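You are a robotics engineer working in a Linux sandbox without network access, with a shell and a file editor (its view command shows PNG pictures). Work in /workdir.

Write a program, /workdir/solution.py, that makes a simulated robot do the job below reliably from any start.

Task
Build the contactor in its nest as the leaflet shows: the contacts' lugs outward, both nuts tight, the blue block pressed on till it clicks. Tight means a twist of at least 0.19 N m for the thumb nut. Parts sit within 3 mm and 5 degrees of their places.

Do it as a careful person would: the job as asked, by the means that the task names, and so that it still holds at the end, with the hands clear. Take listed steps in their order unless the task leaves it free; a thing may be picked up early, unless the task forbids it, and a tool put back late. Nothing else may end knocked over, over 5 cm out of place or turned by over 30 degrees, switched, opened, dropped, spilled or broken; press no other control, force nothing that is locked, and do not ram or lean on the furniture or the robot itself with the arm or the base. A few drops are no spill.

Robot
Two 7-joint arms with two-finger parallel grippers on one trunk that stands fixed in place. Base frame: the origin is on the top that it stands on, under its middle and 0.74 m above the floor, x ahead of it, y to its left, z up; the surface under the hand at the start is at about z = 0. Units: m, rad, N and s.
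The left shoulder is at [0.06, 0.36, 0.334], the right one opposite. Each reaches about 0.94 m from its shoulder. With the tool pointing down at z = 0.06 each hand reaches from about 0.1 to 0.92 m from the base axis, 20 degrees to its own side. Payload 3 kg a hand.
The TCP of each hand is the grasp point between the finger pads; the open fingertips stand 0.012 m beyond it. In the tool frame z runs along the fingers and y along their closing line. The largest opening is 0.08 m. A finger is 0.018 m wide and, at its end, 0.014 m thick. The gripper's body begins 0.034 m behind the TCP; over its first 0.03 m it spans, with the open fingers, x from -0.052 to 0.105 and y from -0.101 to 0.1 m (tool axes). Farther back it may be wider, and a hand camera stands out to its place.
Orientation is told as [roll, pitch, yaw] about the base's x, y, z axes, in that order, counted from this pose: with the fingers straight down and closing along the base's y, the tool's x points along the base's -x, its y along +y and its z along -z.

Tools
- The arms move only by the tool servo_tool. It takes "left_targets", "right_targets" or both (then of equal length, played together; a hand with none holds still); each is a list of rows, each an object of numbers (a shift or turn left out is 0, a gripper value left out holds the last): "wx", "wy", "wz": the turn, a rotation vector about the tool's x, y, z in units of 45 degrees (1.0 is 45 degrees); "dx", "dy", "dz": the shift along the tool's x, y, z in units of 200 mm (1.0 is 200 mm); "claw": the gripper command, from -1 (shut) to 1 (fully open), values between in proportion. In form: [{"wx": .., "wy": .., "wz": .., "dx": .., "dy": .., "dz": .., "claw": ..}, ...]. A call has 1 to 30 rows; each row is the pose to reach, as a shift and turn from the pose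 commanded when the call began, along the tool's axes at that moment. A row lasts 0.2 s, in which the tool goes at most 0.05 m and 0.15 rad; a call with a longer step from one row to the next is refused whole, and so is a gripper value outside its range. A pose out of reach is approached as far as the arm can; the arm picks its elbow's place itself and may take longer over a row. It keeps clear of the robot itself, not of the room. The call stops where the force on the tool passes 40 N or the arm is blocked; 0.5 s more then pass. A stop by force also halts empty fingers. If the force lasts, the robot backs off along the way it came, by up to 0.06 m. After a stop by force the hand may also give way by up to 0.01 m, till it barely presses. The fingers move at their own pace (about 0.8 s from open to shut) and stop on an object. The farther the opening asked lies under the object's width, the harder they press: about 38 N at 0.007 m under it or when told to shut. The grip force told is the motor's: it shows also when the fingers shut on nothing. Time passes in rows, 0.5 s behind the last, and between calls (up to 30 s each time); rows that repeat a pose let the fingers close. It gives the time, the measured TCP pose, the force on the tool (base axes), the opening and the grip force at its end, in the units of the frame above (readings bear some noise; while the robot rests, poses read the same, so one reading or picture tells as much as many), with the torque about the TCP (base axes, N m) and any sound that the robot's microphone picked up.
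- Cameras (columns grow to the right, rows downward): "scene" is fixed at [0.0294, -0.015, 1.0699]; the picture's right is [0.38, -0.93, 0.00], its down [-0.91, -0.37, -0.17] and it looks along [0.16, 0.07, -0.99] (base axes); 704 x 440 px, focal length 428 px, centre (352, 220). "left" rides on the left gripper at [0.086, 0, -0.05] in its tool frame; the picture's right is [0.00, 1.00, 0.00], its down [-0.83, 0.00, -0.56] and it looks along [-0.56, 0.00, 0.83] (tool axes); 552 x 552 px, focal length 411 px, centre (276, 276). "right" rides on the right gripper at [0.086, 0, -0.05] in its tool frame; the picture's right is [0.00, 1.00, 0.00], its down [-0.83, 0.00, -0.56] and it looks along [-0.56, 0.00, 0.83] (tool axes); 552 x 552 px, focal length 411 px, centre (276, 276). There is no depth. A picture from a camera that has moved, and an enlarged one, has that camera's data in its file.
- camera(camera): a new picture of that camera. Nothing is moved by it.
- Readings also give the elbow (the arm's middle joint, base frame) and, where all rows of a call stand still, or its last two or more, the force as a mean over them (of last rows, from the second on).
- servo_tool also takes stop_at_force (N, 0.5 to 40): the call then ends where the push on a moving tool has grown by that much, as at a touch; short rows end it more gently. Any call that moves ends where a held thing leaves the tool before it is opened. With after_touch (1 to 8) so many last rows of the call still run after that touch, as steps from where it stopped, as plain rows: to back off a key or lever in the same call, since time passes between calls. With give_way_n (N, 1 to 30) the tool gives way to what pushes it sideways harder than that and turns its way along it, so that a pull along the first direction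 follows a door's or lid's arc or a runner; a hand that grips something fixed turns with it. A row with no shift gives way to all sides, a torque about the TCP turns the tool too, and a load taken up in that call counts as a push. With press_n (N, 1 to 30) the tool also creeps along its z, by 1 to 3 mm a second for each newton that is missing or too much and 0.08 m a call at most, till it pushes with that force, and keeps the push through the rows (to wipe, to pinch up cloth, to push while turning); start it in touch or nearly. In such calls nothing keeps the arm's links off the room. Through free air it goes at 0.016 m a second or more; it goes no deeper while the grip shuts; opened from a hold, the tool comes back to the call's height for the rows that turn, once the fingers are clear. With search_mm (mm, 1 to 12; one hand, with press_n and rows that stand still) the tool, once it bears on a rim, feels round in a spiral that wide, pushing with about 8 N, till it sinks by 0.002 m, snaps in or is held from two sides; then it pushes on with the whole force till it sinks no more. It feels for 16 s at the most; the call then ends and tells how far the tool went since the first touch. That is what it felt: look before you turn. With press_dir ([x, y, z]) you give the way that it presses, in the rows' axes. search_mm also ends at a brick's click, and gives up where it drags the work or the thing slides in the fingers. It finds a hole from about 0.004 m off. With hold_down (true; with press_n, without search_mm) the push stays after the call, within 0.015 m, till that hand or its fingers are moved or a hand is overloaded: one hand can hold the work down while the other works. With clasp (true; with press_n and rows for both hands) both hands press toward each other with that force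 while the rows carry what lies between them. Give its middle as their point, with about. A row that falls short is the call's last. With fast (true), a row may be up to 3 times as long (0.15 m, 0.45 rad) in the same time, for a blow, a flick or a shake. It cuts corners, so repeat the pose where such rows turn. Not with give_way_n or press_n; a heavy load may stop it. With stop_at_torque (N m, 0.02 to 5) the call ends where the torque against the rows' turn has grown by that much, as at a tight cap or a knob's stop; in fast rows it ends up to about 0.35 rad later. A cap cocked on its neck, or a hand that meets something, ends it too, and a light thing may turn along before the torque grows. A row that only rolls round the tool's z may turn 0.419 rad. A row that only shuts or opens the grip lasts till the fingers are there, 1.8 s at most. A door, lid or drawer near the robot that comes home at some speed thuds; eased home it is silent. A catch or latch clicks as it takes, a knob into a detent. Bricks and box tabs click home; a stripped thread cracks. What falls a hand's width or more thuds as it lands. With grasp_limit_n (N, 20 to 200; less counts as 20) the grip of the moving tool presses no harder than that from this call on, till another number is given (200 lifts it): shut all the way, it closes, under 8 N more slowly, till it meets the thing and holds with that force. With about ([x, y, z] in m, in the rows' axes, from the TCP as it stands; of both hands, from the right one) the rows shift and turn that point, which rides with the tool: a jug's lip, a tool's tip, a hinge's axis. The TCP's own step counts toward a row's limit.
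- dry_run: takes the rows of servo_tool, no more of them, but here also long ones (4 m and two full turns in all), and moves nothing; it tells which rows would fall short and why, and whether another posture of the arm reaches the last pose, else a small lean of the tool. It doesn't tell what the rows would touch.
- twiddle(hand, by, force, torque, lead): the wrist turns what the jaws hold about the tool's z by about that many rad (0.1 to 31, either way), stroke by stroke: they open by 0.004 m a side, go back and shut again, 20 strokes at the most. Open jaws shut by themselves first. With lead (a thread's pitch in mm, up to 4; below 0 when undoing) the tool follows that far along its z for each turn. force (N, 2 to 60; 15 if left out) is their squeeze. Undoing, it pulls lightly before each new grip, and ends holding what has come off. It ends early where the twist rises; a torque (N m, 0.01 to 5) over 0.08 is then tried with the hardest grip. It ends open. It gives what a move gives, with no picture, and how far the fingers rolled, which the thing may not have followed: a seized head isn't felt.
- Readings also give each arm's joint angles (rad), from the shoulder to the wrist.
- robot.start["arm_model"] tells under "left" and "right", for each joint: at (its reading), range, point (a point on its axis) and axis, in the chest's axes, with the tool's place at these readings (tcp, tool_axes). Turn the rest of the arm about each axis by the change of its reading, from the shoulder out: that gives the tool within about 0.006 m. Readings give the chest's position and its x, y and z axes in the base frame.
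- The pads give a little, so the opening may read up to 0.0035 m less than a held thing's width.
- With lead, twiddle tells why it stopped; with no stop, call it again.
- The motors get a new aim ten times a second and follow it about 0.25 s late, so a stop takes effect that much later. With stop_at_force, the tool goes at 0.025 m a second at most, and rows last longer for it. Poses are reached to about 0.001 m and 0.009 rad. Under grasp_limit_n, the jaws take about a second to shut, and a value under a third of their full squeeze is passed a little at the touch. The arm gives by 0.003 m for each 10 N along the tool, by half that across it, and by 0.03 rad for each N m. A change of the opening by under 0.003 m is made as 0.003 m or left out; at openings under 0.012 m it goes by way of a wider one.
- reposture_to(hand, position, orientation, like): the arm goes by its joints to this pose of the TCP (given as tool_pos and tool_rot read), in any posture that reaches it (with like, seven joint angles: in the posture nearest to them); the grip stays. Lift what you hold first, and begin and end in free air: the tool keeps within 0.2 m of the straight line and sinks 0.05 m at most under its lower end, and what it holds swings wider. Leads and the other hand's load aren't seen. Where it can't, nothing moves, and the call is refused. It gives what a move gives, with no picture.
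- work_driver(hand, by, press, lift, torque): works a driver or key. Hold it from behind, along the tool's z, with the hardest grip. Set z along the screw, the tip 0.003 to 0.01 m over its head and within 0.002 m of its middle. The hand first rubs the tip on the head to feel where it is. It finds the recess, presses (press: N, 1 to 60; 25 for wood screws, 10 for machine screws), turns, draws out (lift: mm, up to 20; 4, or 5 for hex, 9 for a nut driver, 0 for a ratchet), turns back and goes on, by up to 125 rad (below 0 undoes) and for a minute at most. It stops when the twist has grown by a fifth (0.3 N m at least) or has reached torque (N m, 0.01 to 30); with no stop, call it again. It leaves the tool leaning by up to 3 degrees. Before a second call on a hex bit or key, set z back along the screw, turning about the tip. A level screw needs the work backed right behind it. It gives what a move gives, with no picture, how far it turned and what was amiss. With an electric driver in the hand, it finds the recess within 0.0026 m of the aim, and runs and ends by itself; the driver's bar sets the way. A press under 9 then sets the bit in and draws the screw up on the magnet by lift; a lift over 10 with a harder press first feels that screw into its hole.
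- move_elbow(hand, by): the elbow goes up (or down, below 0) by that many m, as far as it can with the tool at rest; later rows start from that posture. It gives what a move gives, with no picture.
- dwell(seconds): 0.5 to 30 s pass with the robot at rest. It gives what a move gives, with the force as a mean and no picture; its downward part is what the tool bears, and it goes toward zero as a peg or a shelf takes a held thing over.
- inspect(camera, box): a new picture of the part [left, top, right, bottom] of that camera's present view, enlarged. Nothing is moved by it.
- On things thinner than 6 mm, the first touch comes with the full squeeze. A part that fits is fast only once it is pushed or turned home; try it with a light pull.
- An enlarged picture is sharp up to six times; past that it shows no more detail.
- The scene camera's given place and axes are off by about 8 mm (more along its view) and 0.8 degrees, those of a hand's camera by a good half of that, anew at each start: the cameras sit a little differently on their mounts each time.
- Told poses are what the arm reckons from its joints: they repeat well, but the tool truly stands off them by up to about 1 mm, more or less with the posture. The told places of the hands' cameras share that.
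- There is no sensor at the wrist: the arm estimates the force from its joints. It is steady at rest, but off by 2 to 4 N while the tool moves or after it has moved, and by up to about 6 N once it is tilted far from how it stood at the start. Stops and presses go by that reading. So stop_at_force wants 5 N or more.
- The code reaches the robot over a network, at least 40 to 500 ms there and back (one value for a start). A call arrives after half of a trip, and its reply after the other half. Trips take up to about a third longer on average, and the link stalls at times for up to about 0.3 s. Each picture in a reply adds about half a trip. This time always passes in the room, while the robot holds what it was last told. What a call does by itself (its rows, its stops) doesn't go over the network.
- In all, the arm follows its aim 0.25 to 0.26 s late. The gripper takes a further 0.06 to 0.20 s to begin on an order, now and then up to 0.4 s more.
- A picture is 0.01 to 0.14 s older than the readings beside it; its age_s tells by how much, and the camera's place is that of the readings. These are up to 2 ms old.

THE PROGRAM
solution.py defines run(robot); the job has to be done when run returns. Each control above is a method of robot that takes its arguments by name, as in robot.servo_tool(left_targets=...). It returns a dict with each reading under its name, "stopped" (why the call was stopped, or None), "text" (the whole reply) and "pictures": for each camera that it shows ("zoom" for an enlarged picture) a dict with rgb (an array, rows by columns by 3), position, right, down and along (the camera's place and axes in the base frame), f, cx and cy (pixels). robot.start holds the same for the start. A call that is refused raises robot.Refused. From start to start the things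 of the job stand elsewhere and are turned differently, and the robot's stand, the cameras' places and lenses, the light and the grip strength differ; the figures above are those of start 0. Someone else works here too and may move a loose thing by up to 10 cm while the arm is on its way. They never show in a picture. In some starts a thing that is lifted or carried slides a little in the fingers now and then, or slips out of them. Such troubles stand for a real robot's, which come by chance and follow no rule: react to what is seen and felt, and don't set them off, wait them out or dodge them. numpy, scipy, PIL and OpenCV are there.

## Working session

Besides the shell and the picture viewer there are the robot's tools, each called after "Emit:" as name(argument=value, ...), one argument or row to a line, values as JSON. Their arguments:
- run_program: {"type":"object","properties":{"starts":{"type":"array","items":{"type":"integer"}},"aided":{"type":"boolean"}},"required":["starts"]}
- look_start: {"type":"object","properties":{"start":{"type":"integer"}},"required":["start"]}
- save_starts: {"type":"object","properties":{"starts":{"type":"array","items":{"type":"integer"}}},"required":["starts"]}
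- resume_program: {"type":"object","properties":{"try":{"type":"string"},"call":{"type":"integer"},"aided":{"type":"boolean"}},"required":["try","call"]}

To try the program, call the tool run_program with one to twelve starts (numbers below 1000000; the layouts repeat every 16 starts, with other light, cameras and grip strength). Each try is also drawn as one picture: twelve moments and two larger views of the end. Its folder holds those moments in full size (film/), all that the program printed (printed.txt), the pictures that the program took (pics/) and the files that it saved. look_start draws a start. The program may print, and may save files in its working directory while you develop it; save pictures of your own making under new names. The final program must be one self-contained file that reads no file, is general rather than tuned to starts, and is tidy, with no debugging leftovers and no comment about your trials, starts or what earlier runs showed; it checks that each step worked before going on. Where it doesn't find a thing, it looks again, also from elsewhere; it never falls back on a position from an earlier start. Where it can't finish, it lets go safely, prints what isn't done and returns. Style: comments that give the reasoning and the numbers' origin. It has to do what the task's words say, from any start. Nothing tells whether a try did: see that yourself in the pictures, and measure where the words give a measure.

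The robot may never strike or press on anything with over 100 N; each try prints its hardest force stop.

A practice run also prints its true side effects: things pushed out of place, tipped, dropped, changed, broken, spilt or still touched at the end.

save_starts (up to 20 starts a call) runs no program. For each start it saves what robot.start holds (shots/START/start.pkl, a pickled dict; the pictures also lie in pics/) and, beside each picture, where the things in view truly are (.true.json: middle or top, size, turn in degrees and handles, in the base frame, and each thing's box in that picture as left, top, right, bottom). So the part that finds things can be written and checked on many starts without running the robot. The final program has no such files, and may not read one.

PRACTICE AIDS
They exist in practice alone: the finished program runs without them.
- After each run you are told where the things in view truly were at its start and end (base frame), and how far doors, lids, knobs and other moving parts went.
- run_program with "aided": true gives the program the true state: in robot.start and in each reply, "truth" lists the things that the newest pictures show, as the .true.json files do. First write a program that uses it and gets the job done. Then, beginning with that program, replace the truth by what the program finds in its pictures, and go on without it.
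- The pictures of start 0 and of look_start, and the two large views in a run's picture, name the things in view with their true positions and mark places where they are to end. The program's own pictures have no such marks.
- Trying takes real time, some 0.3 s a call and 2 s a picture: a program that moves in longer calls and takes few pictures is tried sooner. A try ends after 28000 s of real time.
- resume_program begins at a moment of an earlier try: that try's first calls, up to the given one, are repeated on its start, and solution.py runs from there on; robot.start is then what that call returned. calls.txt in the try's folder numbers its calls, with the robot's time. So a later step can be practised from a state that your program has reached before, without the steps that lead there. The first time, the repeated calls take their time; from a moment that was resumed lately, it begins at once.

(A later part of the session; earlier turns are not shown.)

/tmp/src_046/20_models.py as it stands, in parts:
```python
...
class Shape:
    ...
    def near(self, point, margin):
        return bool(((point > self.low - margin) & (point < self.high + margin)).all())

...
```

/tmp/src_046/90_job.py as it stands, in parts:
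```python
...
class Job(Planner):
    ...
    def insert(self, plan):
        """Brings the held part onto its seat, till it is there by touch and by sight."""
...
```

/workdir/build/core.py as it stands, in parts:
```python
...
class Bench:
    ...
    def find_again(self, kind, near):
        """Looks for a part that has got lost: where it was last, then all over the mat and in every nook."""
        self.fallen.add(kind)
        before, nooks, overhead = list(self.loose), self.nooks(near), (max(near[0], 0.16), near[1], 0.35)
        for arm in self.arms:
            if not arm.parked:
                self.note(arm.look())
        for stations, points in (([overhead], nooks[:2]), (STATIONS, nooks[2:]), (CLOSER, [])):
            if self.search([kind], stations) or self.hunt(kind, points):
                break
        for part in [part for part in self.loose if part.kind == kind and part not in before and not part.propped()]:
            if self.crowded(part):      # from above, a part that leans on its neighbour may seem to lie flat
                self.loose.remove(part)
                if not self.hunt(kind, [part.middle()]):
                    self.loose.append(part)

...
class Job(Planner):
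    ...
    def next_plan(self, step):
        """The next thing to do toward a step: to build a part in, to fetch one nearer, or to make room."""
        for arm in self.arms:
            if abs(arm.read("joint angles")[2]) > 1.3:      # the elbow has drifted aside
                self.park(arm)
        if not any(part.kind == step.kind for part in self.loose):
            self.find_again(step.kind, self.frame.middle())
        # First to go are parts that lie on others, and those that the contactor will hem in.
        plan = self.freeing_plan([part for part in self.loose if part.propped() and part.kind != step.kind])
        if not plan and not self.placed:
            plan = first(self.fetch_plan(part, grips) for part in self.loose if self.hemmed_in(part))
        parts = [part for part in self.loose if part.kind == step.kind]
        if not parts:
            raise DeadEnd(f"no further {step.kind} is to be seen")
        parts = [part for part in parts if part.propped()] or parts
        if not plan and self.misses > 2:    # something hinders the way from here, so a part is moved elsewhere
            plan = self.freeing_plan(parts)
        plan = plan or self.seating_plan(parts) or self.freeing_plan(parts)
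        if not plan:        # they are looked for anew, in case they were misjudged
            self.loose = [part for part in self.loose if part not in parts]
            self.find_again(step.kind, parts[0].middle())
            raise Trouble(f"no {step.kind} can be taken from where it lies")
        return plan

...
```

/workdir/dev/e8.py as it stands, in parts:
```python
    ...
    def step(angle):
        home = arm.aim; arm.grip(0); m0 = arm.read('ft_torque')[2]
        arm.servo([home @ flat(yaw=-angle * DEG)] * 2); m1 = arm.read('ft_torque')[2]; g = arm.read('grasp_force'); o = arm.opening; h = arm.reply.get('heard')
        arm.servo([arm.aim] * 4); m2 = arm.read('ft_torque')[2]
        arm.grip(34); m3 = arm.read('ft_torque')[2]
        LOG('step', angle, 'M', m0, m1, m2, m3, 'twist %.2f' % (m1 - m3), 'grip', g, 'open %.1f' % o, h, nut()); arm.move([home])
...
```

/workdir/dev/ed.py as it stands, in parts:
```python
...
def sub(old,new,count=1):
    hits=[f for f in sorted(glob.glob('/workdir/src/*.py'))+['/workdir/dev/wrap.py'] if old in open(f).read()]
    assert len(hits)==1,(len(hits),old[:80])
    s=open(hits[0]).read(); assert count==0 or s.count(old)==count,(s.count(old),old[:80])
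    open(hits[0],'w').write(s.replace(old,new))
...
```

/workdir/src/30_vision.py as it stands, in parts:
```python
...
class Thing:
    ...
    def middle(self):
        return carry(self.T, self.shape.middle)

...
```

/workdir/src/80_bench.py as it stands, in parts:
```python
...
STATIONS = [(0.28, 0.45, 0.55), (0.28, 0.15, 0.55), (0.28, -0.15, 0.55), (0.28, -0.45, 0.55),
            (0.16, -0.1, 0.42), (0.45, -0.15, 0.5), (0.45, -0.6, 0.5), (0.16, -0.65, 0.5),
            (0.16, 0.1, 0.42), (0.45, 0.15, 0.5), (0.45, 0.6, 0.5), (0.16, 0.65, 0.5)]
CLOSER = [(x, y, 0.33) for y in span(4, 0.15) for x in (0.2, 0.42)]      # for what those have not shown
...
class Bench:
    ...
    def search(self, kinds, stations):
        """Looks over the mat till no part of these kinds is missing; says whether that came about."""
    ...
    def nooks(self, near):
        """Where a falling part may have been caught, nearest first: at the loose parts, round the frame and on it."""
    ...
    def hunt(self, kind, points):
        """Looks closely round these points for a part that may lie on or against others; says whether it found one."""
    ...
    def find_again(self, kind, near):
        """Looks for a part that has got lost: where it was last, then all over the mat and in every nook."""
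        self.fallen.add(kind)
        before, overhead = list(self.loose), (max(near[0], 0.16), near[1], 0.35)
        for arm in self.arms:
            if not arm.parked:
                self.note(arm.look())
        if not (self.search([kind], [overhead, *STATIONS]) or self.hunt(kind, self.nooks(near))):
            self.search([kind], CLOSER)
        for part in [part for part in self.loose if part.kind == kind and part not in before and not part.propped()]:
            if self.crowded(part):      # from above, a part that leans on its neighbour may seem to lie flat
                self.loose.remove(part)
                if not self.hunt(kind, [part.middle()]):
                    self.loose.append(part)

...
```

```bash
cd /workdir; python3 - <<'E'
import sys; sys.path.insert(0,'/workdir/dev')
from ed import *
sub('''        before, overhead = list(self.loose), (max(near[0], 0.16), near[1], 0.35)
''','''        before, nooks, overhead = list(self.loose), self.nooks(near), (max(near[0], 0.16), near[1], 0.35)
''')
sub('''        if not (self.search([kind], [overhead, *STATIONS]) or self.hunt(kind, self.nooks(near))):
            self.search([kind], CLOSER)
''','''        for stations, points in (([overhead], nooks[:2]), (STATIONS, nooks[2:]), (CLOSER, [])):
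            if self.search([kind], stations) or self.hunt(kind, points):
                break
''')
sub('''        if not any(part.kind == step.kind for part in self.loose):
            self.find_again(step.kind, self.frame.middle())
''','''        if not any(part.kind == step.kind for part in self.loose) and not self.search([step.kind], STATIONS):
            self.find_again(step.kind, self.frame.middle())
''')
E
diff -r /tmp/src_046 src | grep -c '^[<>]'; cat dev/opt.py; cat dev/build.sh; cat src/50_arm.py src/60_room.py
```

```text
23

#!/bin/bash
# usage: build.sh [extra dev file appended]
cd /workdir
cat src/*.py > build/core.py
cat build/core.py "$@" > solution.py
python3 -m py_compile solution.py && wc -l solution.py
# -------------------------------------------------------------------- arms
# The hand's frame is the tool's, turned over so that z points up the hand.  An
# upright hand is then flat(x, y, z, yaw), and yaw tells where its camera is.

# The camera's pose on the hand, as the robot's description gives it.
CAMERA = pose((0.086, 0, 0.05), turn(y=34.28 * DEG) @ np.array([[0, -1, 0], [-1, 0, 0], [0, 0, -1]]))
ROW_NAMES = ("dx", "dy", "dz", "wx", "wy", "wz")
ROW_UNITS = np.array([0.2, -0.2, -0.2, 45 * DEG, -45 * DEG, -45 * DEG])
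WIDE = 80       # the jaws' largest opening; all openings are in mm
# The force reading is off by up to 4 N in motion, so a lighter touch would be a false alarm.
TOUCH = 6
# The arms' feet and the camera's post, as x, y and the radius within which the robot lets no part of a hand come.
PILLARS = np.array([(0.06, 0.36, 0.097), (0.06, -0.36, 0.097), (0, 0, 0.024)])
UTMOST = 1.05                               # the strain past which a pose is not worth a dry run
SHARES = np.linspace(0, 1, 41)[:, None]     # the stages of a way, from its start to its end
# Points all over the hand: a few to keep off the pillars, and many (without the fingers) to keep off the things.
BULK = np.vstack([skin(palm_model() + finger_model(30), 30), flange_points(84, 105, 135, 15)])
PALM = np.vstack([skin(palm_model(), 8), flange_points(84, 105, 125, 10), flange_points(110, 135, 250, 10)])


@lru_cache(None)
def finger_shape(opening):
    """What the fingers hide in a picture; a little bulkier than they are."""
    return Shape(finger_model(opening, 1.5), 50)


def between(start, goal, stride=0.047, swing=0.14):
    """Poses on the straight way to goal, no farther apart than a row may go."""
    step = untwist(inv(start) @ goal)
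    count = max(1, int(np.ceil(max(norm(step[:3]) / stride, norm(step[3:]) / swing))))
    return [start @ twist(step * (i + 1) / count) for i in range(count)]


def off_pillars(poses, points):
    """For each pose, how far these points of the hand keep from the pillars."""
    places = points @ poses[:, :2, :3].transpose(0, 2, 1) + poses[:, None, :2, 3]
    return (norm(places[:, :, None] - PILLARS[:, :2], axis=3) - PILLARS[:, 2]).min((1, 2))


class Arm:
    def __init__(self, robot, hand):
        self.robot, self.hand, self.side = robot, hand, 1 if hand == "left" else -1
        self.reply = robot.start
        self.shoulder = np.add(robot.start["chest position"], robot.start["arm_model"][hand]["point"][1])
        self.aim = self.told()          # the pose last commanded, from which rows count
        self.mount = np.eye(4)          # how the camera truly sits, against how it is told to
        self.slack = np.eye(4)          # what the last look at the frame said the told pose is off by
        # High over its own side: out of the other arm's way, and of its camera's.
        self.home = flat(0.4, 0.38 * self.side, 0.68, np.pi)
        self.parked = False
        self.sounds = []                # what the microphone has picked up since it was last cleared

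    def read(self, name):
        return self.reply[f"{self.hand}_{name}"]

    def told(self):
        axes = Rotation.from_euler("xyz", self.read("tool_rot")).as_matrix() @ turn(z=np.pi)
        return pose(self.read("tool_pos"), axes)

    @property
    def opening(self):
        return self.read("opening") / MM

    def steps(self, poses):
        """Shifts and turns from the present aim; a turn counts on past half a circle, as the robot takes it."""
        steps = [np.zeros(6)]
        for T in poses:
            step = untwist(inv(self.aim) @ T)
            other = np.r_[step[:3], step[3:] - 2 * np.pi * unit(step[3:])]
            steps.append(min(step, other, key=lambda choice: norm(choice - steps[-1])))
        return np.array(steps)

    def rows(self, poses, opening=None):
        """The fingers wait for three rows, as a way begins by rising clear."""
        rows = [dict(zip(ROW_NAMES, step.tolist())) for step in self.steps(poses)[1:] / ROW_UNITS]
        if opening is not None:
            for row in rows[min(3, len(rows) - 1):]:
                row["claw"] = float(np.clip(2 * opening / WIDE - 1, -1, 1))
        return {f"{self.hand}_targets": rows}

    def call(self, tool, **arguments):
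        try:
            self.reply = getattr(self.robot, tool)(**arguments)
        except self.robot.Refused as refusal:
            raise Trouble(f"the {self.hand} arm refused {tool}: {refusal}") from refusal

    def servo(self, poses, opening=None, **options):
        """Plays rows; gives why they were stopped, or None."""
        self.call("servo_tool", **self.rows(poses, opening), **options)
        self.parked = False
        self.sounds.append(str(self.reply.get("heard")))
        stopped, short = self.reply["stopped"], "out of reach" in self.reply["text"]
        self.aim = self.told() if stopped or short else poses[-1]
        if short and not stopped and self.miss(poses[-1]) > 5:
            raise OutOfReach(f"the {self.hand} arm fell short of its aim")
        return stopped

    def miss(self, T):
        """How far the hand is off a pose, in mm; 0.6 degrees count as one."""
        step = untwist(inv(T) @ self.told())
        return max(norm(step[:3]) / MM, norm(step[3:]) / (0.6 * DEG))

    def move(self, waypoints, opening=None, stride=0.047, **options):
        poses = [T for a, b in zip([self.aim, *waypoints], waypoints) for T in between(a, b, stride)]
        poses.append(poses[-1])         # a row to settle in, as a picture often follows
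        while poses:
            # A call takes 30 rows; far from its first pose their turns grow, and one over 0.15 rad is refused.
            fitting = norm(np.diff(self.steps(poses[:30])[:, 3:], axis=0), axis=1) < 0.149
            count = int(np.cumprod(fitting).sum())
            stopped, poses = self.servo(poses[:count], opening, **options), poses[count:]
            if stopped:
                raise Trouble(f"the {self.hand} arm stopped on its way: {stopped}")
        if self.miss(self.aim) > 1.7:       # it lags where a joint has far to go
            self.servo([self.aim] * 5)

    def eased(self, goal, drifts):
        """Where the robot itself is in the way of a goal, moves it away by the least of these drifts that will do."""
        if off_pillars(goal[None], BULK)[0] >= 0.08:
            return goal
        place = goal[:2, 3]
        away = unit(place - min(PILLARS[:, :2], key=lambda pillar: norm(place - pillar)))
        goals = (flat(*drift * MM * away) @ goal for drift in (0, *drifts))
        return next((T for T in goals if self.can(between(self.aim, T, 0.02))), goal)

    def rise(self, height, stride=0.047):
        self.move([self.eased(raised(self.aim, height), (12, 25, 50))], stride=stride)

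    def feel(self, goal, stride=1.6 * MM, force=TOUCH):
        """Goes slowly to goal, or till it touches something; gives why it stopped, or None."""
        poses = between(self.aim, goal, stride, 0.04)
        return first(self.servo(poses[i:i + 30], stop_at_force=force) for i in range(0, len(poses), 30))

    def corrected(self, now, wanted):
        """The aim that takes the hand from where it is seen to where it is wanted.

        The motors' aims lie on a grid of 1 mm and half a degree, so only whole steps tell truly.
        """
        shift = np.round((wanted[:3, 3] - now[:3, 3]) / MM) * MM
        swing = np.round(untwist(wanted @ inv(now))[3:] / (0.5 * DEG)) * 0.5 * DEG
        return pose(self.aim[:3, 3] + shift, turn(*swing) @ self.aim[:3, :3])

    def grip(self, opening):
        return self.servo([self.aim], opening)

    def push(self, force):
        """Presses down, and eases off again by as much as the arm gave: 0.3 mm for each newton."""
        resting = self.read("wrist_force")[2]
        self.servo([self.aim] * 15, press_n=force)
        self.aim = self.told()
        self.servo([raised(self.aim, max(0.0, self.read("wrist_force")[2] - resting) * 0.3 * MM)] * 3)
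        self.aim = self.told()

    def clicked(self):
        return any(word in sound for sound in self.sounds for word in ("snap", "click"))

    def grope(self):
        """Feels round for the way on, with a light push, where a held part bears on a rim."""
        self.servo([self.aim] * 3, press_n=8, search_mm=2)
        self.aim = self.told()

    def screw(self, angle, torque, squeeze):
        """Turns a nut on an M5 stud (pitch 0.8 mm); says whether the twist rose to this torque."""
        self.call("twiddle", hand=self.hand, by=angle, force=squeeze, torque=torque, lead=np.copysign(0.8, angle))
        self.aim = self.told()
        return "rose to the torque" in str(self.reply["stopped"])

    def can(self, poses, opening=None):
        """Asks the robot whether the arm can follow these poses without meeting its limits or itself."""
        try:
            return f"{self.hand} hand would fall short" not in self.robot.dry_run(**self.rows(poses, opening))
        except self.robot.Refused:
            return False

    def unwind(self):
        """Takes the arm home by its joints, to its plain posture, so that its elbow cannot drift from job to job."""
        # On such a way the hand may sink 0.05 m, and the leaflet is 0.27 m high.
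        if self.aim[2, 3] < 0.39:
            self.rise(0.4 - self.aim[2, 3])
        self.call("reposture_to", hand=self.hand, position=self.home[:3, 3].tolist(), orientation=[0, 0, 0],
                  like=[-0.03, -0.45, 0, 1.6, 0, 1.99, -0.05])
        self.aim, self.parked = self.told(), True

    def view(self, picture):
        view = View(picture, self.mount)
        view.arm = self
        view.fingers = [Thing("fingers", self.seen(view), shape=finger_shape(round(self.opening)))]
        return view

    def seen(self, view):
        """The hand's pose in a view; the camera's pose is told more steadily than the tool's."""
        return view.T @ inv(CAMERA @ self.mount)

    def look(self):
        return self.view(self.robot.camera(camera=self.hand)["pictures"][self.hand])

    def look_closely(self):
        """The whole view at twice the size, put together from its enlarged quarters."""
        tiles = [[self.robot.inspect(camera=self.hand, box=[x, y, x + 276, y + 276])["pictures"]["zoom"]
                  for x in (0, 276)] for y in (0, 276)]
        return self.view({**tiles[0][0], "rgb": np.vstack([np.hstack([tile["rgb"] for tile in row]) for row in tiles])})

    def wrists(self, poses):
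        """Where the wrist joint is for these poses, and the last joint's angle from the middle of its range.

        By the arm's model the joint is 0.207 m up the hand and 0.088 m to its side.
        """
        ahead, up, place = poses[:, :3, 0], poses[:, :3, 2], poses[:, :3, 3]
        inward = unit(np.cross(up, np.cross(self.shoulder - place, up)))
        roll = self.side * np.arctan2((np.cross(inward, ahead) * up).sum(1), (inward * ahead).sum(1))
        return place + 0.207 * up + 0.088 * inward, wrap(roll + 0.785)

    def undersides(self, poses):
        """Points 70 mm under the middle of the wrist and of the forearm, which bulges some 80 mm to its side."""
        wrists = self.wrists(poses)[0]
        upward = unit(self.shoulder + (0, 0, 0.35) - wrists)
        across = unit(np.cross(poses[:, :3, 2], wrists - poses[:, :3, 3]))
        middles = np.array([wrists + a * across + b * upward for a in span(2, 0.04) for b in (0, 0.06, 0.12)])
        return middles - (0, 0, 0.07)

    def strain(self, poses):
        """How near each pose is to the arm's limits, or to the robot itself: 0 is easy, 1 is hard, UTMOST the limit.

        By the arm's model the wrist is 0.19 to 0.72 m from the shoulder, and rolls 2.86 rad either way.
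        """
        poses = np.array(poses)
        wrists, roll = self.wrists(poses)
        stretch = abs(norm(wrists - self.shoulder, axis=1) - 0.456) / 0.25
        # The robot keeps a forearm 75 mm from the post's axis.
        forearms = wrists[:, :2] + SHARES[::2, None] * (self.shoulder - wrists)[:, :2]
        room = np.minimum(off_pillars(poses, BULK), norm(forearms, axis=2).min(0) - 0.075)
        return np.max([stretch, abs(roll) / 2.75, 1 - room / 0.2 + 0.05 * (room < 0)], axis=0)


# ------------------------------------------------------ room for the hands

@lru_cache(None)
def finger_skin(opening):
    return skin(finger_model(opening), 3)


def tracks(start, goal, foot):
    """Lines over the mat from start to goal: straight, in arcs round the arm's foot, and bowed away from the post."""
    bow = np.sin(np.pi * SHARES)
    straight = start + SHARES * (goal - start)
    ends = np.array([(norm(end - foot), np.arctan2(*(end - foot)[::-1])) for end in (start, goal)])
    radius, angle = np.hsplit(ends[0] + SHARES * (ends[1] - ends[0]), 2)
    yield straight
    for size in (0.05, 0.1, 0.15, 0.22):
        yield foot + (radius + size * bow) * np.c_[np.cos(angle), np.sin(angle)]
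        yield straight + size * bow * unit((0.35, 0) - (start + goal) / 2)


class Relief:
    """The height of all that stands on the mat, on a grid of 1 mm.

    What clears it at some pose also clears it all the way straight up from there.
    """
    ORIGIN, SIZE = np.array([-0.25, -0.9]), np.array([1150, 1800])
    # Side margins in mm for the fingers and for the rest of the hand: ample, fair, and the least.
    MARGINS = ((3, 12), (2, 7), (1, 4))

    def __init__(self, things):
        layers = []
        for thing in things:
            for hull in thing.shape.hulls:
                low, high = carry(thing.T, hull).reshape(2, -1, 3)
                steps = 30 if thing.kind == "leaflet" else 1
                for i in range(steps):
                    layers.append(np.vstack([low + (high - low) * k / steps for k in (i, i + 1)]))
        heights = np.zeros(self.SIZE[::-1], np.float32)
        for layer in sorted(layers, key=lambda layer: layer[:, 2].max()):
            fill(heights, [(layer[:, :2] - self.ORIGIN) / MM], float(layer[:, 2].max()))
        self.grown = {0: heights}

    def under(self, points, margin=0):
        if margin not in self.grown:
            kernel = disc(margin) if margin < 10 else np.ones((2 * margin - 3,) * 2, np.uint8)
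            self.grown[margin] = cv2.dilate(self.grown[0], kernel)
        cells = np.clip(np.round((points[..., :2] - self.ORIGIN) / MM).astype(int), 0, self.SIZE - 1)
        return self.grown[margin][cells[..., 1], cells[..., 0]]

    def gap(self, points, margin):
        return (points[..., 2] - self.under(points, margin)).min()

    def tightness(self, arm, T, opening):
        """0 where the hand has ample room, 2 where it has the least that will do, None where it has not."""
        fingers, palm = carry(T, finger_skin(round(opening))), carry(T, PALM)
        if self.gap(arm.undersides(T[None]), 45) < 0:
            return None
        level = None
        for i, (near, far) in reversed(list(enumerate(self.MARGINS))):
            if self.gap(fingers, near) < 0.5 * MM or self.gap(palm, far) < 0.7 * far * MM:
                break
            level = i
        return level

    def route(self, arm, start, goal, load=None):
        """Waypoints from start to goal: up, across as low as is safe, and down.  None where there is no way.

        load is points of a held part, in the hand's frame.
        """
        hand = np.vstack([finger_skin(WIDE)[::5], finger_skin(0)[::5], PALM[::3]] + ([] if load is None else [load]))
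        before, after = (Rotation.from_matrix(T[:3, :3]).as_euler("ZYX") for T in (start, goal))
        spin, lean = wrap(after[0] - before[0]), after[1:] - before[1:]
        strained = [(0.06, None)]       # where no way is easy, the least strained one is left to a dry run
        for track, sweep in itertools.product(tracks(start[:2, 3], goal[:2, 3], arm.shoulder[:2]),
                                              (spin, spin - np.copysign(2 * np.pi, spin))):
            length = norm(np.diff(track, axis=0), axis=1).max() * len(track)
            count = int(max(length / 0.044, abs(sweep) / 0.125, norm(lean) / 0.06)) + 2
            shares = np.linspace(0, 1, count)[:, None]
            turns = Rotation.from_euler("ZYX", before + shares * np.r_[sweep, lean]).as_matrix()
            places = np.transpose([np.interp(shares[:, 0], SHARES[:, 0], values) for values in track.T])
            across = [pose((*place, 0), axes) for place, axes in zip(places, turns)]
            # The arm cuts corners by some 15 mm at full speed.
            safe = max(20 * MM - self.gap(np.array([carry(T, hand) for T in across]), 22),
                       10 * MM - self.gap(arm.undersides(np.array(across)), 45))
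            heights = np.maximum(safe, start[2, 3] + shares[:, 0] * (goal[2, 3] - start[2, 3]))
            across = [raised(T, z) for T, z in zip(across, heights)]
            way = [across[0], *across, across[-1], goal]
            # Where an end of the way is strained, or near a pillar, the rest of it may be as much so.
            strains, rooms = arm.strain([start, *way]), off_pillars(np.array([start, *way]), hand)
            excess = strains.max() - max(0.93, *(strains[[0, -1]] + 0.025))
            if safe < 0.5 and rooms.min() >= min(0.005, *(rooms[[0, -1]] - 0.005)):
                if excess <= 0:
                    return way
                strained.append((excess, way))
        return min(strained, key=rating_of)[1]


def thinned(way):
    """Enough of a route's waypoints for a dry run."""
    return way[1:-2:max(1, (len(way) + 2) // 6)] + way[-2:]
```

```bash
cd /workdir; cat src/10_geometry.py src/20_models.py
```

```text
"""Builds the contactor in its nest, in the leaflet's order.

The hand cameras do all the looking.  Every thing has a small solid model, and
the model's edges are fitted to the pictures: to find a part on the mat, to see
how it lies in the fingers, to see where its seat is, and to check that it sits.
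Parts that cannot be taken straight to their seat (too near an arm's foot, the
leaflet or the frame, or too far off) are first fetched to a free spot.

Poses are 4 x 4 matrices in metres.  Models and grips are written in millimetres.
"""
import itertools
from collections import Counter, namedtuple
from contextlib import suppress
from functools import cached_property, lru_cache

import cv2
import numpy as np
from scipy.optimize import least_squares
from scipy.spatial.transform import Rotation

MM = 0.001
DEG = np.pi / 180
BOTH = (-1, 1)
inv = np.linalg.inv
norm = np.linalg.norm


class Trouble(Exception):
    """A step did not work; the text says what was seen or felt."""


class OutOfReach(Trouble):
    """An arm has stopped short of its aim, in free air."""


class DeadEnd(Trouble):
    """A step did not work, and cannot be begun anew."""


# A picture that shows next to nothing may also make a fit break down; that is one more reason to look again.
SETBACKS = (Trouble, ValueError, cv2.error)


def rating_of(pair):
    return pair[0]


def first(choices):
    """The first choice that is not None; the later ones are not worked out."""
    return next(filter(None, choices), None)


# ---------------------------------------------------------------- geometry

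def turn(x=0.0, y=0.0, z=0.0):
    return Rotation.from_rotvec([x, y, z]).as_matrix()


def pose(place=(0, 0, 0), axes=np.eye(3)):
    T = np.eye(4)
    T[:3, :3], T[:3, 3] = axes, place
    return T


def flat(x=0.0, y=0.0, z=0.0, yaw=0.0):
    return pose((x, y, z), turn(z=yaw))


def twist(step):
    """The pose made of a shift and a rotation vector, six numbers in all."""
    return pose(step[:3], turn(*step[3:]))


def untwist(T):
    return np.r_[T[:3, 3], Rotation.from_matrix(T[:3, :3]).as_rotvec()]


def carry(T, points):
    return np.asarray(points) @ T[:3, :3].T + T[:3, 3]


def unit(v):
    return v / np.maximum(norm(v, axis=-1, keepdims=True), 1e-12)


def wrap(angle, period=2 * np.pi):
    return (angle + period / 2) % period - period / 2


def yaw_of(T):
    return np.arctan2(T[1, 0], T[0, 0])


def tilt_of(T):
    return np.arccos(np.clip(T[2, 2], -1, 1))


def raised(T, height):
    return flat(z=height) @ T


def lattice(*steps):
    """The poses made of all combinations of these shifts (mm) and turns (degrees), along and about x, y and z."""
    values = np.array(list(itertools.product(*(np.atleast_1d(step) for step in steps)))) * np.repeat([MM, DEG], 3)
    poses = np.tile(np.eye(4), (len(values), 1, 1))
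    poses[:, :3, :3], poses[:, :3, 3] = Rotation.from_rotvec(values[:, 3:]).as_matrix(), values[:, :3]
    return poses


def span(count, stride):
    return np.arange(-int(count), count + 1) * stride


def spread(*values):
    """Standard deviations of a pose: three in mm, then three in degrees."""
    return np.array(values, float) * np.repeat([MM, DEG], 3)


# ------------------------------------------------------------ solid models
# A model is a list of pieces.  A piece may have a convex body ("corners" and
# "planes"), sharp "edges", and "wires": centre lines with a radius, whose
# outline depends on where they are seen from.

def prism(low, high):
    low, high = np.array(low, float) * MM, np.array(high, float) * MM
    sides = unit(np.cross(np.roll(low, -1, 0) - low, high - low))
    planes = np.vstack([np.c_[sides, (sides * low).sum(1)],
                        [0, 0, -1, -low[0, 2]], [0, 0, 1, high[0, 2]]])
    edges = [np.stack([rim, np.roll(rim, -1, 0)], 1) for rim in (low, high)]
    return {"planes": planes, "corners": np.vstack([low, high]),
            "edges": np.concatenate(edges + [np.stack([low, high], 1)])}


def box(x, y, length, width, z0, z1, top=None):
    """An upright box about (x, y); top gives its upper size where it tapers."""
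    def rim(a, b, z):
        return [(x + i * a / 2, y + j * b / 2, z) for i, j in ((1, -1), (1, 1), (-1, 1), (-1, -1))]
    return prism(rim(length, width, z0), rim(*(top or (length, width)), z1))


def circle(x, y, diameter, z, count):
    angles = np.arange(count) * 2 * np.pi / count
    return np.c_[x + diameter / 2 * np.cos(angles), y + diameter / 2 * np.sin(angles), np.full(count, z)]


def hoop(x, y, diameter, z, wire=0.0):
    """A level circle: the rim of a bore or, with a wire radius, a turn of a spring."""
    count = max(12, int(1.5 * diameter))
    rim = circle(x, y, diameter / np.cos(np.pi / count), z, count) * MM
    return {"wires": [(a, b, wire * MM) for a, b in zip(rim, np.roll(rim, -1, 0))]}


def rod(x, y, diameter, z0, z1):
    body = prism(circle(x, y, diameter, z0, 8), circle(x, y, diameter, z1, 8))
    axis = np.array([(x, y, z0), (x, y, z1)]) * MM
    return {"planes": body["planes"], "corners": body["corners"], "wires": [(*axis, diameter / 2 * MM)]}


def pin(x, y, z0, z1):
    """Pins and studs are all 5 mm thick and taper to 3 mm at the tip."""
    return [rod(x, y, 5, z0, z1 - 2), hoop(x, y, 5, z0), hoop(x, y, 3, z1)]


def square_ring(outer, inner, z0, z1):
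    middle, wall = (outer + inner) / 4, (outer - inner) / 2
    return ([box(s * middle, 0, wall, outer, z0, z1) for s in BOTH]
            + [box(0, s * middle, inner, wall, z0, z1) for s in BOTH])


class Shape:
    """A model, with points strewn along all of its edges."""

    def __init__(self, pieces, spacing=1.5):
        bodies = [p for p in pieces if "planes" in p]
        most = max(len(p["planes"]) for p in bodies)
        self.planes = np.array([np.resize(p["planes"], (most, 4)) for p in bodies])
        self.hulls = [p["corners"] for p in bodies]
        self.low, self.high = np.vstack(self.hulls).min(0), np.vstack(self.hulls).max(0)
        self.middle = (self.low + self.high) / 2

        def strew(a, b, radius=0.0):
            count = max(1, int(norm(b - a) / (spacing * MM)))
            points = a + np.outer((np.arange(count) + 0.5) / count, b - a)
            return np.c_[points, np.tile(np.r_[unit(b - a), radius], (count, 1))]

        marks = [strew(a, b, s * radius) for p in pieces for a, b, radius in p.get("wires", ())
                 for s in (BOTH if radius else (1,))]
        for a, b in (edge for p in pieces for edge in p.get("edges", ())):
            # Where pieces join flush there is no edge: two or all four of the
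            # quarters round the line are then filled.
            line = strew(a, b)
            u = unit(np.cross(b - a, (1, 0, 0) if abs(line[0, 5]) > 0.7 else (0, 0, 1)))
            v = np.cross(line[0, 3:6], u)
            filled = sum(self.holds(line[:, :3] + 0.25 * MM * (i * u + j * v)) for i in BOTH for j in BOTH)
            marks.append(line[(filled < 2) | (filled == 3)])
        marks = np.vstack(marks)
        self.points, self.tangents, self.radii = marks[:, :3], marks[:, 3:6], marks[:, 6:]

    def holds(self, points):
        return ((self.planes[..., :3] @ points.T - self.planes[..., 3:]).max(1) < 0).any(0).astype(int)

    def near(self, point, margin):
        return bool(((point > self.low - margin) & (point < self.high + margin)).all())

    def outline(self, eye):
        return self.points + self.radii * unit(np.cross(self.tangents, self.points - eye))

    def hides(self, points, eye):
        """Which points have this body between them and the eye (shrunk a little, to spare its own edges)."""
        rays = unit(points - eye)
        near = norm(np.cross(rays, self.middle - eye), axis=1) < norm(self.high - self.low) / 2
        gap = self.planes[..., 3:] - 0.15 * MM - self.planes[..., :3] @ points[near].T
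        rate = self.planes[..., :3] @ (eye - points[near]).T
        cut = gap / np.where(abs(rate) < 1e-12, 1e-12, rate)
        enter = np.where(rate <= -1e-12, cut, 0).max(1)
        leave = np.where(rate > -1e-12, cut, 1).min(1)
        hidden = np.zeros(len(points), bool)
        hidden[near] = (enter < leave).any(0)
        return hidden


# All sizes below were measured in hand-camera pictures taken from several sides.
# Each model has its origin under its middle, on the face that it stands on.

def frame_model():
    """The magnet frame as it stands in the nest, 6 mm over the mat; x runs from wall to wall."""
    pieces = [box(0, 0, 132, 89.8, 6, 12), box(0, 0, 18, 18, 12, 44), box(0, 0, 18, 18, 44, 46, (16, 16))]
    for s in BOTH:
        pieces += [box(s * 55.05, 0, 21.9, 89.8, 12, 50), box(s * 58.35, 0, 15.3, 89.8, 50, 66),
                   box(0, s * 43.1, 88.2, 3.6, 12, 21.8), box(s * 37, 0, 7.8, 17.8, 12, 45.9)]
        pieces += pin(s * 58, 0, 66, 119.6)
        for t in BOTH:
            pieces += [box(s * 47.4, t * 27.8, 6.6, 34.2, 50, 66)] + pin(s * 58, t * 30, 66, 74)
    return pieces


def nest_model():
    pieces = [box(0, 0, 184, 110, 0, 6)]
    for s, t in itertools.product(BOTH, BOTH):
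        pieces += [box(s * 70.5, t * 42.5, 8, 22, 6, 18), box(s * 59, t * 49.5, 15, 8, 6, 18)]
    return pieces


def coil_model():
    return square_ring(42, 19.4, 0, 2.5) + square_ring(37.8, 19.4, 2.5, 25.4) + square_ring(42, 19.4, 25.4, 27.9)


def spring_model():
    # The body is what a mask of the mat shows of it; the turns hide too little to matter.
    body = prism(circle(0, 0, 31.6, 0, 16), circle(0, 0, 31.6, 14, 16))
    return [{"planes": body["planes"] * (1, 1, 1, 0), "corners": body["corners"]},
            *(hoop(0, 0, 29, z, 1.3) for z in (1.3, 7, 12.7))]


def carrier_model():
    pieces = [box(0, 0, 81.8, 19.6, 0, 7), box(0, 0, 100, 19.9, 7, 12.2)]
    for x in (-30, 0, 30):
        pieces += [box(x, 0, 13.8, 17.8, 12.2, 28.4), box(x, 0, 5, 13.9, 28.4, 37.5),
                   box(x, 0, 5, 13.9, 37.5, 39.9, (3.1, 12))]
    return pieces


def rail_model():
    pieces = [box(0, 0, 131.9, 25.9, 0, 9.9)]
    for s in BOTH:
        pieces += [hoop(s * 58, 0, 6.1, 9.9), box(s * 15, 0, 6.3, 25.6, 9.9, 13.9),
                   box(s * 43.1, 0, 2.5, 25.6, 9.9, 13.9)]
    return pieces + [piece for x in (-30, 0, 30) for piece in pin(x, 0, 9.9, 22)]


def contact_model():
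    """The origin is in the bore; the lug stands at -y, the silver pad lies at +y."""
    return [box(0, -1, 20.8, 33.9, 0, 2.9), box(0, -16.5, 20.8, 2.9, 2.9, 18.9),
            hoop(0, 0, 6.4, 2.9), hoop(0, 10, 8, 3.2)]


def bridge_model():
    return ([box(s * 5.5, 0, 4.8, 45.8, 0, 2.9) for s in BOTH] + [box(0, s * 15.3, 6.2, 15.2, 0, 2.9) for s in BOTH]
            + [box(s * 7.03, 0, 1.74, 45.8, 2.9, 10.9) for s in BOTH])


def chute_model():
    pieces = [box(0, 0, 132, 49.9, 26.2, 31.9), box(0, 0, 22, 12, 31.9, 38.5)]
    for s in BOTH:
        pieces += [box(s * 56.55, 0, 18.9, 49.9, 0, 26.2), box(s * 15, 0, 2.9, 49.8, 7, 26.2),
                   hoop(s * 58, 0, 6.4, 31.9)]
    return pieces


def nut_model():
    body = prism(circle(0, 0, 24.4, 4, 16), circle(0, 0, 24.4, 14, 16))
    return [{**rod(0, 0, 24.4, 4, 14), "planes": body["planes"], "corners": body["corners"]}, rod(0, 0, 12, 0, 4),
            hoop(0, 0, 24.4, 4), hoop(0, 0, 24.4, 14), hoop(0, 0, 5.6, 14)]


def block_model():
    """Four screws on top, and underneath the pocket that takes the chute's head."""
    pocket = {"wires": [(a, b, 0) for a, b in box(0, 0, 22.8, 12.8, 0, 7)["edges"][:4]]}
    screws = [hoop(s * 11, t * 9, diameter, z) for s in BOTH for t in BOTH
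              for diameter, z in ((8.6, 26.2), (5.4, 28.2))]
    return [box(0, 0, 39.8, 32, 0, 26.2), pocket, *screws]


def skin(pieces, spacing):
    """Points all over the faces of box-like pieces."""
    points = []
    for low, high in (piece["corners"].reshape(2, 4, 3) for piece in pieces):
        sizes = norm([high[1] - high[0], high[2] - high[1], high[0] - low[0]], axis=1)
        shares = np.array(list(itertools.product(*(np.linspace(0, 1, int(s / spacing / MM) + 2) for s in sizes))))
        u, v, w = shares[(shares % 1 == 0).any(1)].T[..., None]
        below, above = (rim[0] + u * (rim[1] - rim[0]) + v * (rim[2] - rim[1]) for rim in (low, high))
        points.append(below + w * (above - below))
    return np.vstack(points)


def leaflet_model():
    """A tent board; x runs along its ridge."""
    return [box(0, 0, 416, 180, 0, 265, (416, 2))]


def plinth_model():
    """The foot of the camera's post, which stands on the base frame's origin."""
    return [prism(circle(0, 0, 97, 0, 16), circle(0, 0, 97, 45, 16)), box(0, 0, 64, 64, 45, 61)]


def finger_model(opening, extra=0.0):
    """Both fingers in the hand's frame: origin at the TCP, z up the hand, x toward the camera."""
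    def rim(side, width, thickness, z):
        near, far = opening / 2, opening / 2 + thickness + extra
        ends = (near, far, far, near) if side > 0 else (-far, -near, -near, -far)
        return [(i * (width / 2 + extra), y, z) for i, y in zip((1, 1, -1, -1), ends)]
    return [prism(rim(s, *low), rim(s, *high)) for s in BOTH
            for low, high in (((18, 14.5, -12), (22, 26, 21)), ((22, 26, 21), (22, 26, 34)))]


def palm_model():
    """The gripper's body, its cable box, and the camera with its bracket."""
    return [box(0, 0, 40, 200, 34, 50, (54, 204)), box(0, 0, 54, 204, 50, 105), box(-41, 0, 22, 28, 44, 83),
            box(44, 0, 34, 20, 76, 100), box(70, 0, 18, 20, 68, 90), box(93, 0, 30, 28, 49, 84)]


def flange_points(diameter, z0, z1, spacing):
    """Points round the arm's last links, over the gripper."""
    count = int(np.pi * diameter / spacing)
    return np.vstack([circle(0, 0, diameter, z, count) for z in np.arange(z0, z1 + 1, spacing)]) * MM
```

```bash
cd /workdir; cat src/70_plan.py
```

```text
# --------------------------------------------------------- seats and grips

# Each step of the leaflet: the part; what it is set on; how high over its seat it first meets a pin or
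# wall, and how high it is clear of all near it (mm); and its seats in the frame (x, y, z in mm, and degrees).
Step = namedtuple("Step", "kind base entry clear seats")
STEPS = [
    Step("coil", "frame", 34, 48, [(0, 0, 12, 0)]),
    Step("spring", "frame", 6, 22, [(0, 0, 39.9, 0)]),
    Step("carrier", "frame", 5, 68, [(0, 0, 54.5, 0)]),
    Step("rail", "frame", 8, 34, [(0, y, 66, 0) for y in (-30, 30)]),
    Step("contact", "rail", 12, 28, [(x, y, 75.9, yaw) for y, yaw in ((-30, 0), (30, 180)) for x in (-30, 0, 30)]),
    Step("bridge", "carrier", 11.5, 26, [(x, 0, 82.9, 0) for x in (-30, 0, 30)]),
    Step("chute", "frame", 44, 58, [(0, 0, 75.9, 0)]),
    Step("nut", "frame", 12, 26, [(x, 0, 107.8, 0) for x in (-58, 58)]),
    Step("block", "chute", 7, 24, [(0, 0, 107.8, 0)]),
]
STEP_OF = {step.kind: step for step in STEPS}
FASTENED = ("nut", "block")     # these take a twist or a push; the others sit by their weight
SNUG = ("chute", "nut")         # these have less play on the long studs than the hand's finest step

# Where a part is pinched: x and y on the part, the closing line's direction (degrees), the width
# there, and the heights of the fingertips and of the top of the pinched faces.  The first list
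# leaves room for the fingers at the seat, the best first; the second is only good for fetching.
PINCHES = {
    "coil": ([(0, 0, 90, 42, 21, 28), (6, 0, 90, 42, 22, 28)], []),
    # Round parts are tried every 20 degrees; for a tight spot, also in between.
    "spring": ([(0, 0, 90, 31.6, 4, 14)], [(0, 0, 100, 31.6, 4, 14)]),
    "carrier": ([(0, 0, 90, 17.8, 16, 28)],
                [(0, 0, 0, 73.8, 16, 28), (30, 0, 90, 17.8, 16, 28), (30, 0, 0, 5, 31.5, 38)]),
    # Across its width a finger would land on the carrier, so a rail goes by its outer studs.
    "rail": ([(0, 0, 0, 65, 15.5, 21)], [(x, 0, 90, 25.9, 3, 10) for x in (0, 30, 55)] + [(30, 0, 0, 5, 16, 21)]),
    # The lug is the only grip that leaves room for the neighbours; the tips stay over the stud.
    "contact": ([(0, -16.5, 90, 2.9, 12, 19)], [(0, -14, 0, 20.8, 2.5, 19)]),
    "bridge": ([(0, 0, 90, 45.8, 5, 11), (0, 0, 0, 15.8, 5.5, 11), (0, 13, 0, 15.8, 5.5, 11)], []),
    "chute": ([(0, 0, 90, 49.9, 22, 32)], [(55, 0, 90, 49.9, 15, 32), (0, 0, 0, 22, 34, 39)]),
    "nut": ([(0, 0, 90, 24.4, 6, 14)], [(0, 0, 100, 24.4, 6, 14)]),
    "block": ([(0, 0, 90, 32, 12, 26), (0, 0, 0, 39.8, 12, 26)], []),
}
# Leans of the hand about its closing line; below 0 the camera goes up.  Steep ones reach in by an arm's foot.
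LEANS = (0, -15, 15, -30, 27, -40, -48, -55, -60)
# How far a part may be let slide down its stud or post where the fingers cannot follow, in mm.
DROPS = {"coil": (0, 2), "contact": (2, 3), "bridge": (2.5, 4.5, 6.5)}

# The most that a hand can lean either way with its fingertips near the mat.  A part that is turned
# through the 80 degrees between them is well past its tipping point, and falls the rest of the way.
TURN_OVER = {30: -50, -50: 30}

# T: the hand's pose in the part's frame.  width: 0 where the pads will turn the part as they shut.
# leaves: the part's pose over a spot as it is let go there.  rest: how it then lies.
Grip = namedtuple("Grip", "T width opening cost leaves rest")
# target: the part's pose at the end.  drop: how far over its seat it is let go; None where it goes on the mat.
Plan = namedtuple("Plan", "arm part grip target drop", defaults=(None, None))


def symmetries(kind):
    return [flat(yaw=angle * DEG) for angle in range(0, 360, PERIODS[kind] or 20)]


@lru_cache(None)
def pinching(lean, tips):
    """A leaning hand with its pads' middle (8 mm past the TCP) over the origin, and its fingertips' height (mm).

    They are as low as asked, unless that would bring the palm within 4 mm of the mat.
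    """
    axes = turn(y=lean * DEG)
    corner = 12 * axes[2, 2] + 9 * abs(axes[0, 2])
    height = max(tips + corner, 4 - (PALM @ axes[2]).min() / MM)
    return pose(np.array([8 * axes[0, 2], 0, height]) * MM, axes), height - corner


def jaws_for(width):
    """Under 12 mm the jaws would go by way of a wider opening anyway."""
    return min(WIDE, max(15, width + 10))


@lru_cache(None)
def upright_grips(kind, fetching):
    """All grips on an upright part; for fetching the hand may also lean, about its closing line."""
    seating, others = PINCHES[kind]
    found = {}
    for rank, (x, y, line, width, tips, top) in enumerate(seating + others if fetching else seating):
        for lean in LEANS if fetching else (0,):
            hand, lowest = pinching(lean, tips)
            if lowest > top - 5:        # the pads would have too little to hold on to
                continue
            for twin, side in itertools.product(symmetries(kind), BOTH):
                T = twin @ flat(x * MM, y * MM, 0, (line + 90 * side) * DEG) @ hand
                grip = Grip(T, width, jaws_for(width), 0.6 * rank + abs(lean) / 20, np.eye(4), 0)
                found[(np.round(T, 4) + 0.0).tobytes()] = grip
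    return list(found.values())


@lru_cache(None)
def turning_grips(kind, number):
    """The grips that can turn a fallen part back."""
    rest, found = rests(kind)[number], []
    twins = symmetries(kind) if abs(rest.T[2, 2]) > 0.95 else [np.eye(4)]
    for side, (lean, after) in itertools.product(BOTH, TURN_OVER.items()):
        heading = flat(*rest.point[:2] * MM, 0, np.arctan2(*rest.axis[1::-1]) + side * 90 * DEG)
        if (after - lean) * (heading[:3, 1] @ rest.axis) < 0:
            T = inv(rest.T) @ heading @ pinching(lean, max(2.5, rest.point[2] - 8))[0]
            hand = heading @ pinching(after, 2.5)[0]
            leaves = grounded(kind, (hand @ inv(T))[:3, :3])
            leaves = raised(leaves, max(0.0, (hand - leaves @ T)[2, 3]))
            found += [Grip(twin @ T, rest.width, jaws_for(rest.width), 0, leaves @ inv(twin), rest.back)
                      for twin in twins]
    return found


def closing_lines(kind, axes):
    """Level directions in which jaws can shut on a part that is turned like this.

    Gives each one's heading, and the turn that squares the part up between the pads.
    """
    ring = [turn(z=angle * DEG)[0] for angle in range(0, 360, 90 if PERIODS[kind] else 10)]
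    small, found = norm(SHAPES[kind].high - SHAPES[kind].low) < 0.07, []
    for line, skew in itertools.product(np.array([*ring, (0, 0, 1), (0, 0, -1)]) @ axes.T, span(small, 20 * DEG)):
        heading = np.arctan2(line[1], line[0]) + skew
        # Of three square axes, one is always within 36 degrees of level.
        if abs(line[2]) < 0.6:
            found.append((heading, np.cross(line, turn(z=heading)[:, 0])))
    return {round(heading / DEG / 10) % 36: (heading, squaring)
            for heading, squaring in sorted(found, key=lambda pair: -norm(pair[1]))}.values()


def pinched(hand, points, half=10, depth=-1):
    """The middle and the width of those points that lie between the pads, all in mm.

    They count within half of the pads' middle line, and from depth behind the tips.
    """
    x, y, z = carry(inv(hand), points).T / MM
    y = y[(abs(x) < half) & (z > depth - 12) & (z < (6 if depth > 0 else 34))]
    return ((y.min() + y.max()) / 2, np.ptp(y)) if len(y) else (0, 0)


@lru_cache(None)
def rough_grips(kind, number, attitude):
    """Grips that fetch a part as it is turned (a rotation vector), worked out from its shape."""
    shape, lying, found = SHAPES[kind], grounded(kind, turn(*attitude)), {}
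    points, middle = carry(lying, np.vstack([shape.points, *shape.hulls])), carry(lying, shape.middle)
    for heading, squaring in closing_lines(kind, lying[:3, :3]):
        square, skewed = ((points - middle) @ turn(*share * squaring).T + middle for share in (1, -0.5))
        base = flat(yaw=heading - 90 * DEG)
        length = np.ptp(points @ base[:3, 0])
        heights = [2.5, *np.arange(5, points[:, 2].max() / MM - 4, 5)]
        for lean, tips, x in itertools.product(LEANS, heights, span(4, length / 9)):
            hand = base @ flat(x) @ pinching(lean, tips)[0]
            width, (centre, room) = pinched(hand, square)[1], pinched(hand, points)
            # The part would be squeezed out if its widest place were not well on the pads,
            # or if it could also get narrower by turning the wrong way.
            if (2.5 < width < pinched(hand, square, 5, 4)[1] + 0.4 and room < WIDE - 6
                    and pinched(hand, skewed)[1] - room > 0.25 * (room - width) - 0.1):
                T = inv(lying) @ hand @ flat(y=centre * MM)
                cost = 6 + abs(lean) / 20 + abs(x) / 0.015 + norm(squaring) / (10 * DEG) + tips / 20 + (tips < 5)
                found[T.tobytes()] = Grip(T, width * (norm(squaring) < 5 * DEG), jaws_for(room), cost, lying, number)
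    return list(found.values())


def grips(part, fetching=True):
    """The usual grips on a part.  Only an upright one can go straight to its seat."""
    if part.askew() or part.rest() and not fetching:
        return []
    return turning_grips(part.kind, part.rest()) if part.rest() else upright_grips(part.kind, fetching)


def all_grips(part):
    attitude = untwist(flat(yaw=-yaw_of(part.stance())) @ part.T)[3:]
    return grips(part) + rough_grips(part.kind, part.rest(), tuple(np.round(attitude, 2)))


def strain_cost(strain):
    """Near the limit it rises steeply, as a dry run is then likely to fail."""
    return 1.5 * strain ** 4 + 80 * max(0.0, strain - 0.93)


def picks(relief, arm, T, choice):
    """The grips that an arm has reach and room for on a part at T, each with its cost."""
    if not choice:
        return
    hands = np.array([T @ grip.T for grip in choice])
    strains = np.maximum(arm.strain(hands), arm.strain(raised(hands, 0.045)))
    for grip, hand, strain in zip(choice, hands, strains):
        tightness = relief.tightness(arm, hand, grip.opening) if strain <= UTMOST else None
        if tightness is not None:
            yield grip.cost + tightness + strain_cost(strain), grip


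def seatings(relief, arm, kind, grip, seat):
    """The ways to set a part that is held by this grip on a seat, each with its cost, pose and drop."""
    for twin in symmetries(kind):
        hand = seat @ twin @ grip.T
        strain = arm.strain([hand, raised(hand, 0.08)]).max()
        if strain > 1:
            continue
        for drop in DROPS.get(kind, (0,)):
            tightness = relief.tightness(arm, raised(hand, drop * MM), release(grip))
            if tightness is not None:
                yield tightness + 0.5 * drop + strain_cost(strain), seat @ twin, drop * MM
                break


def release(grip):
    """The opening that frees a part: 3 mm a side, so as to keep off its neighbours."""
    return min(grip.opening, max(13, (grip.width or WIDE) + 6))


def direct_plans(relief, arm, part, seats):
    """Plans that take a part straight to one of these seats, each with its cost."""
    for cost, grip in picks(relief, arm, part.T, grips(part, False)):
        for seat in seats:
            for more, target, drop in seatings(relief, arm, part.kind, grip, seat):
                spin = abs(wrap(yaw_of(target) - yaw_of(part.T)))
                yield cost + more + 0.2 * spin, Plan(arm, part, grip, target, drop)


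def cheapest(rated, count=None):
    return [plan for _, plan in sorted(rated, key=rating_of)[:count]]


def free_spots(relief, kind, near, shunned):
    """Poses on bare mat between the arms' feet, where the mat is sure to be: roomy and near ones first.

    shunned lists places to keep away from, each with its distance.
    """
    x, y = np.meshgrid(np.arange(0.12, 0.5, 0.02), np.arange(-0.32, 0.33, 0.02))
    spots = np.c_[x.ravel(), y.ravel()]
    for place, distance in shunned:
        spots = spots[norm(spots - place[:2], axis=1) > distance]
    cells = np.round((spots - relief.ORIGIN) / MM).astype(int)
    room = cv2.distanceTransform(np.uint8(relief.grown[0] == 0), cv2.DIST_L2, 3)[cells[:, 1], cells[:, 0]] * MM
    shape = SHAPES[kind]
    order = np.argsort(0.1 * norm(spots - near[:2], axis=1) - np.minimum(room, 0.05 + shape.high[0]))
    poses = (flat(*spots[i], 0, angle * DEG) for i in order[:120:4] for angle in range(0, 360, 30))
    return [T for T in poses if relief.under(carry(T, shape.points[::4]), 12).max() == 0]
```

```bash
cd /workdir; dev/build.sh; awk 'length>120' solution.py | wc -l; python3 -m pyflakes solution.py 2>&1 | head; md5sum solution.py; cp solution.py /tmp/solution_final2.py
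```

```text
2433 solution.py
0
python3.13: No module named pyflakes
672babb5859b345bc9bbfd3761445a03  solution.py
```

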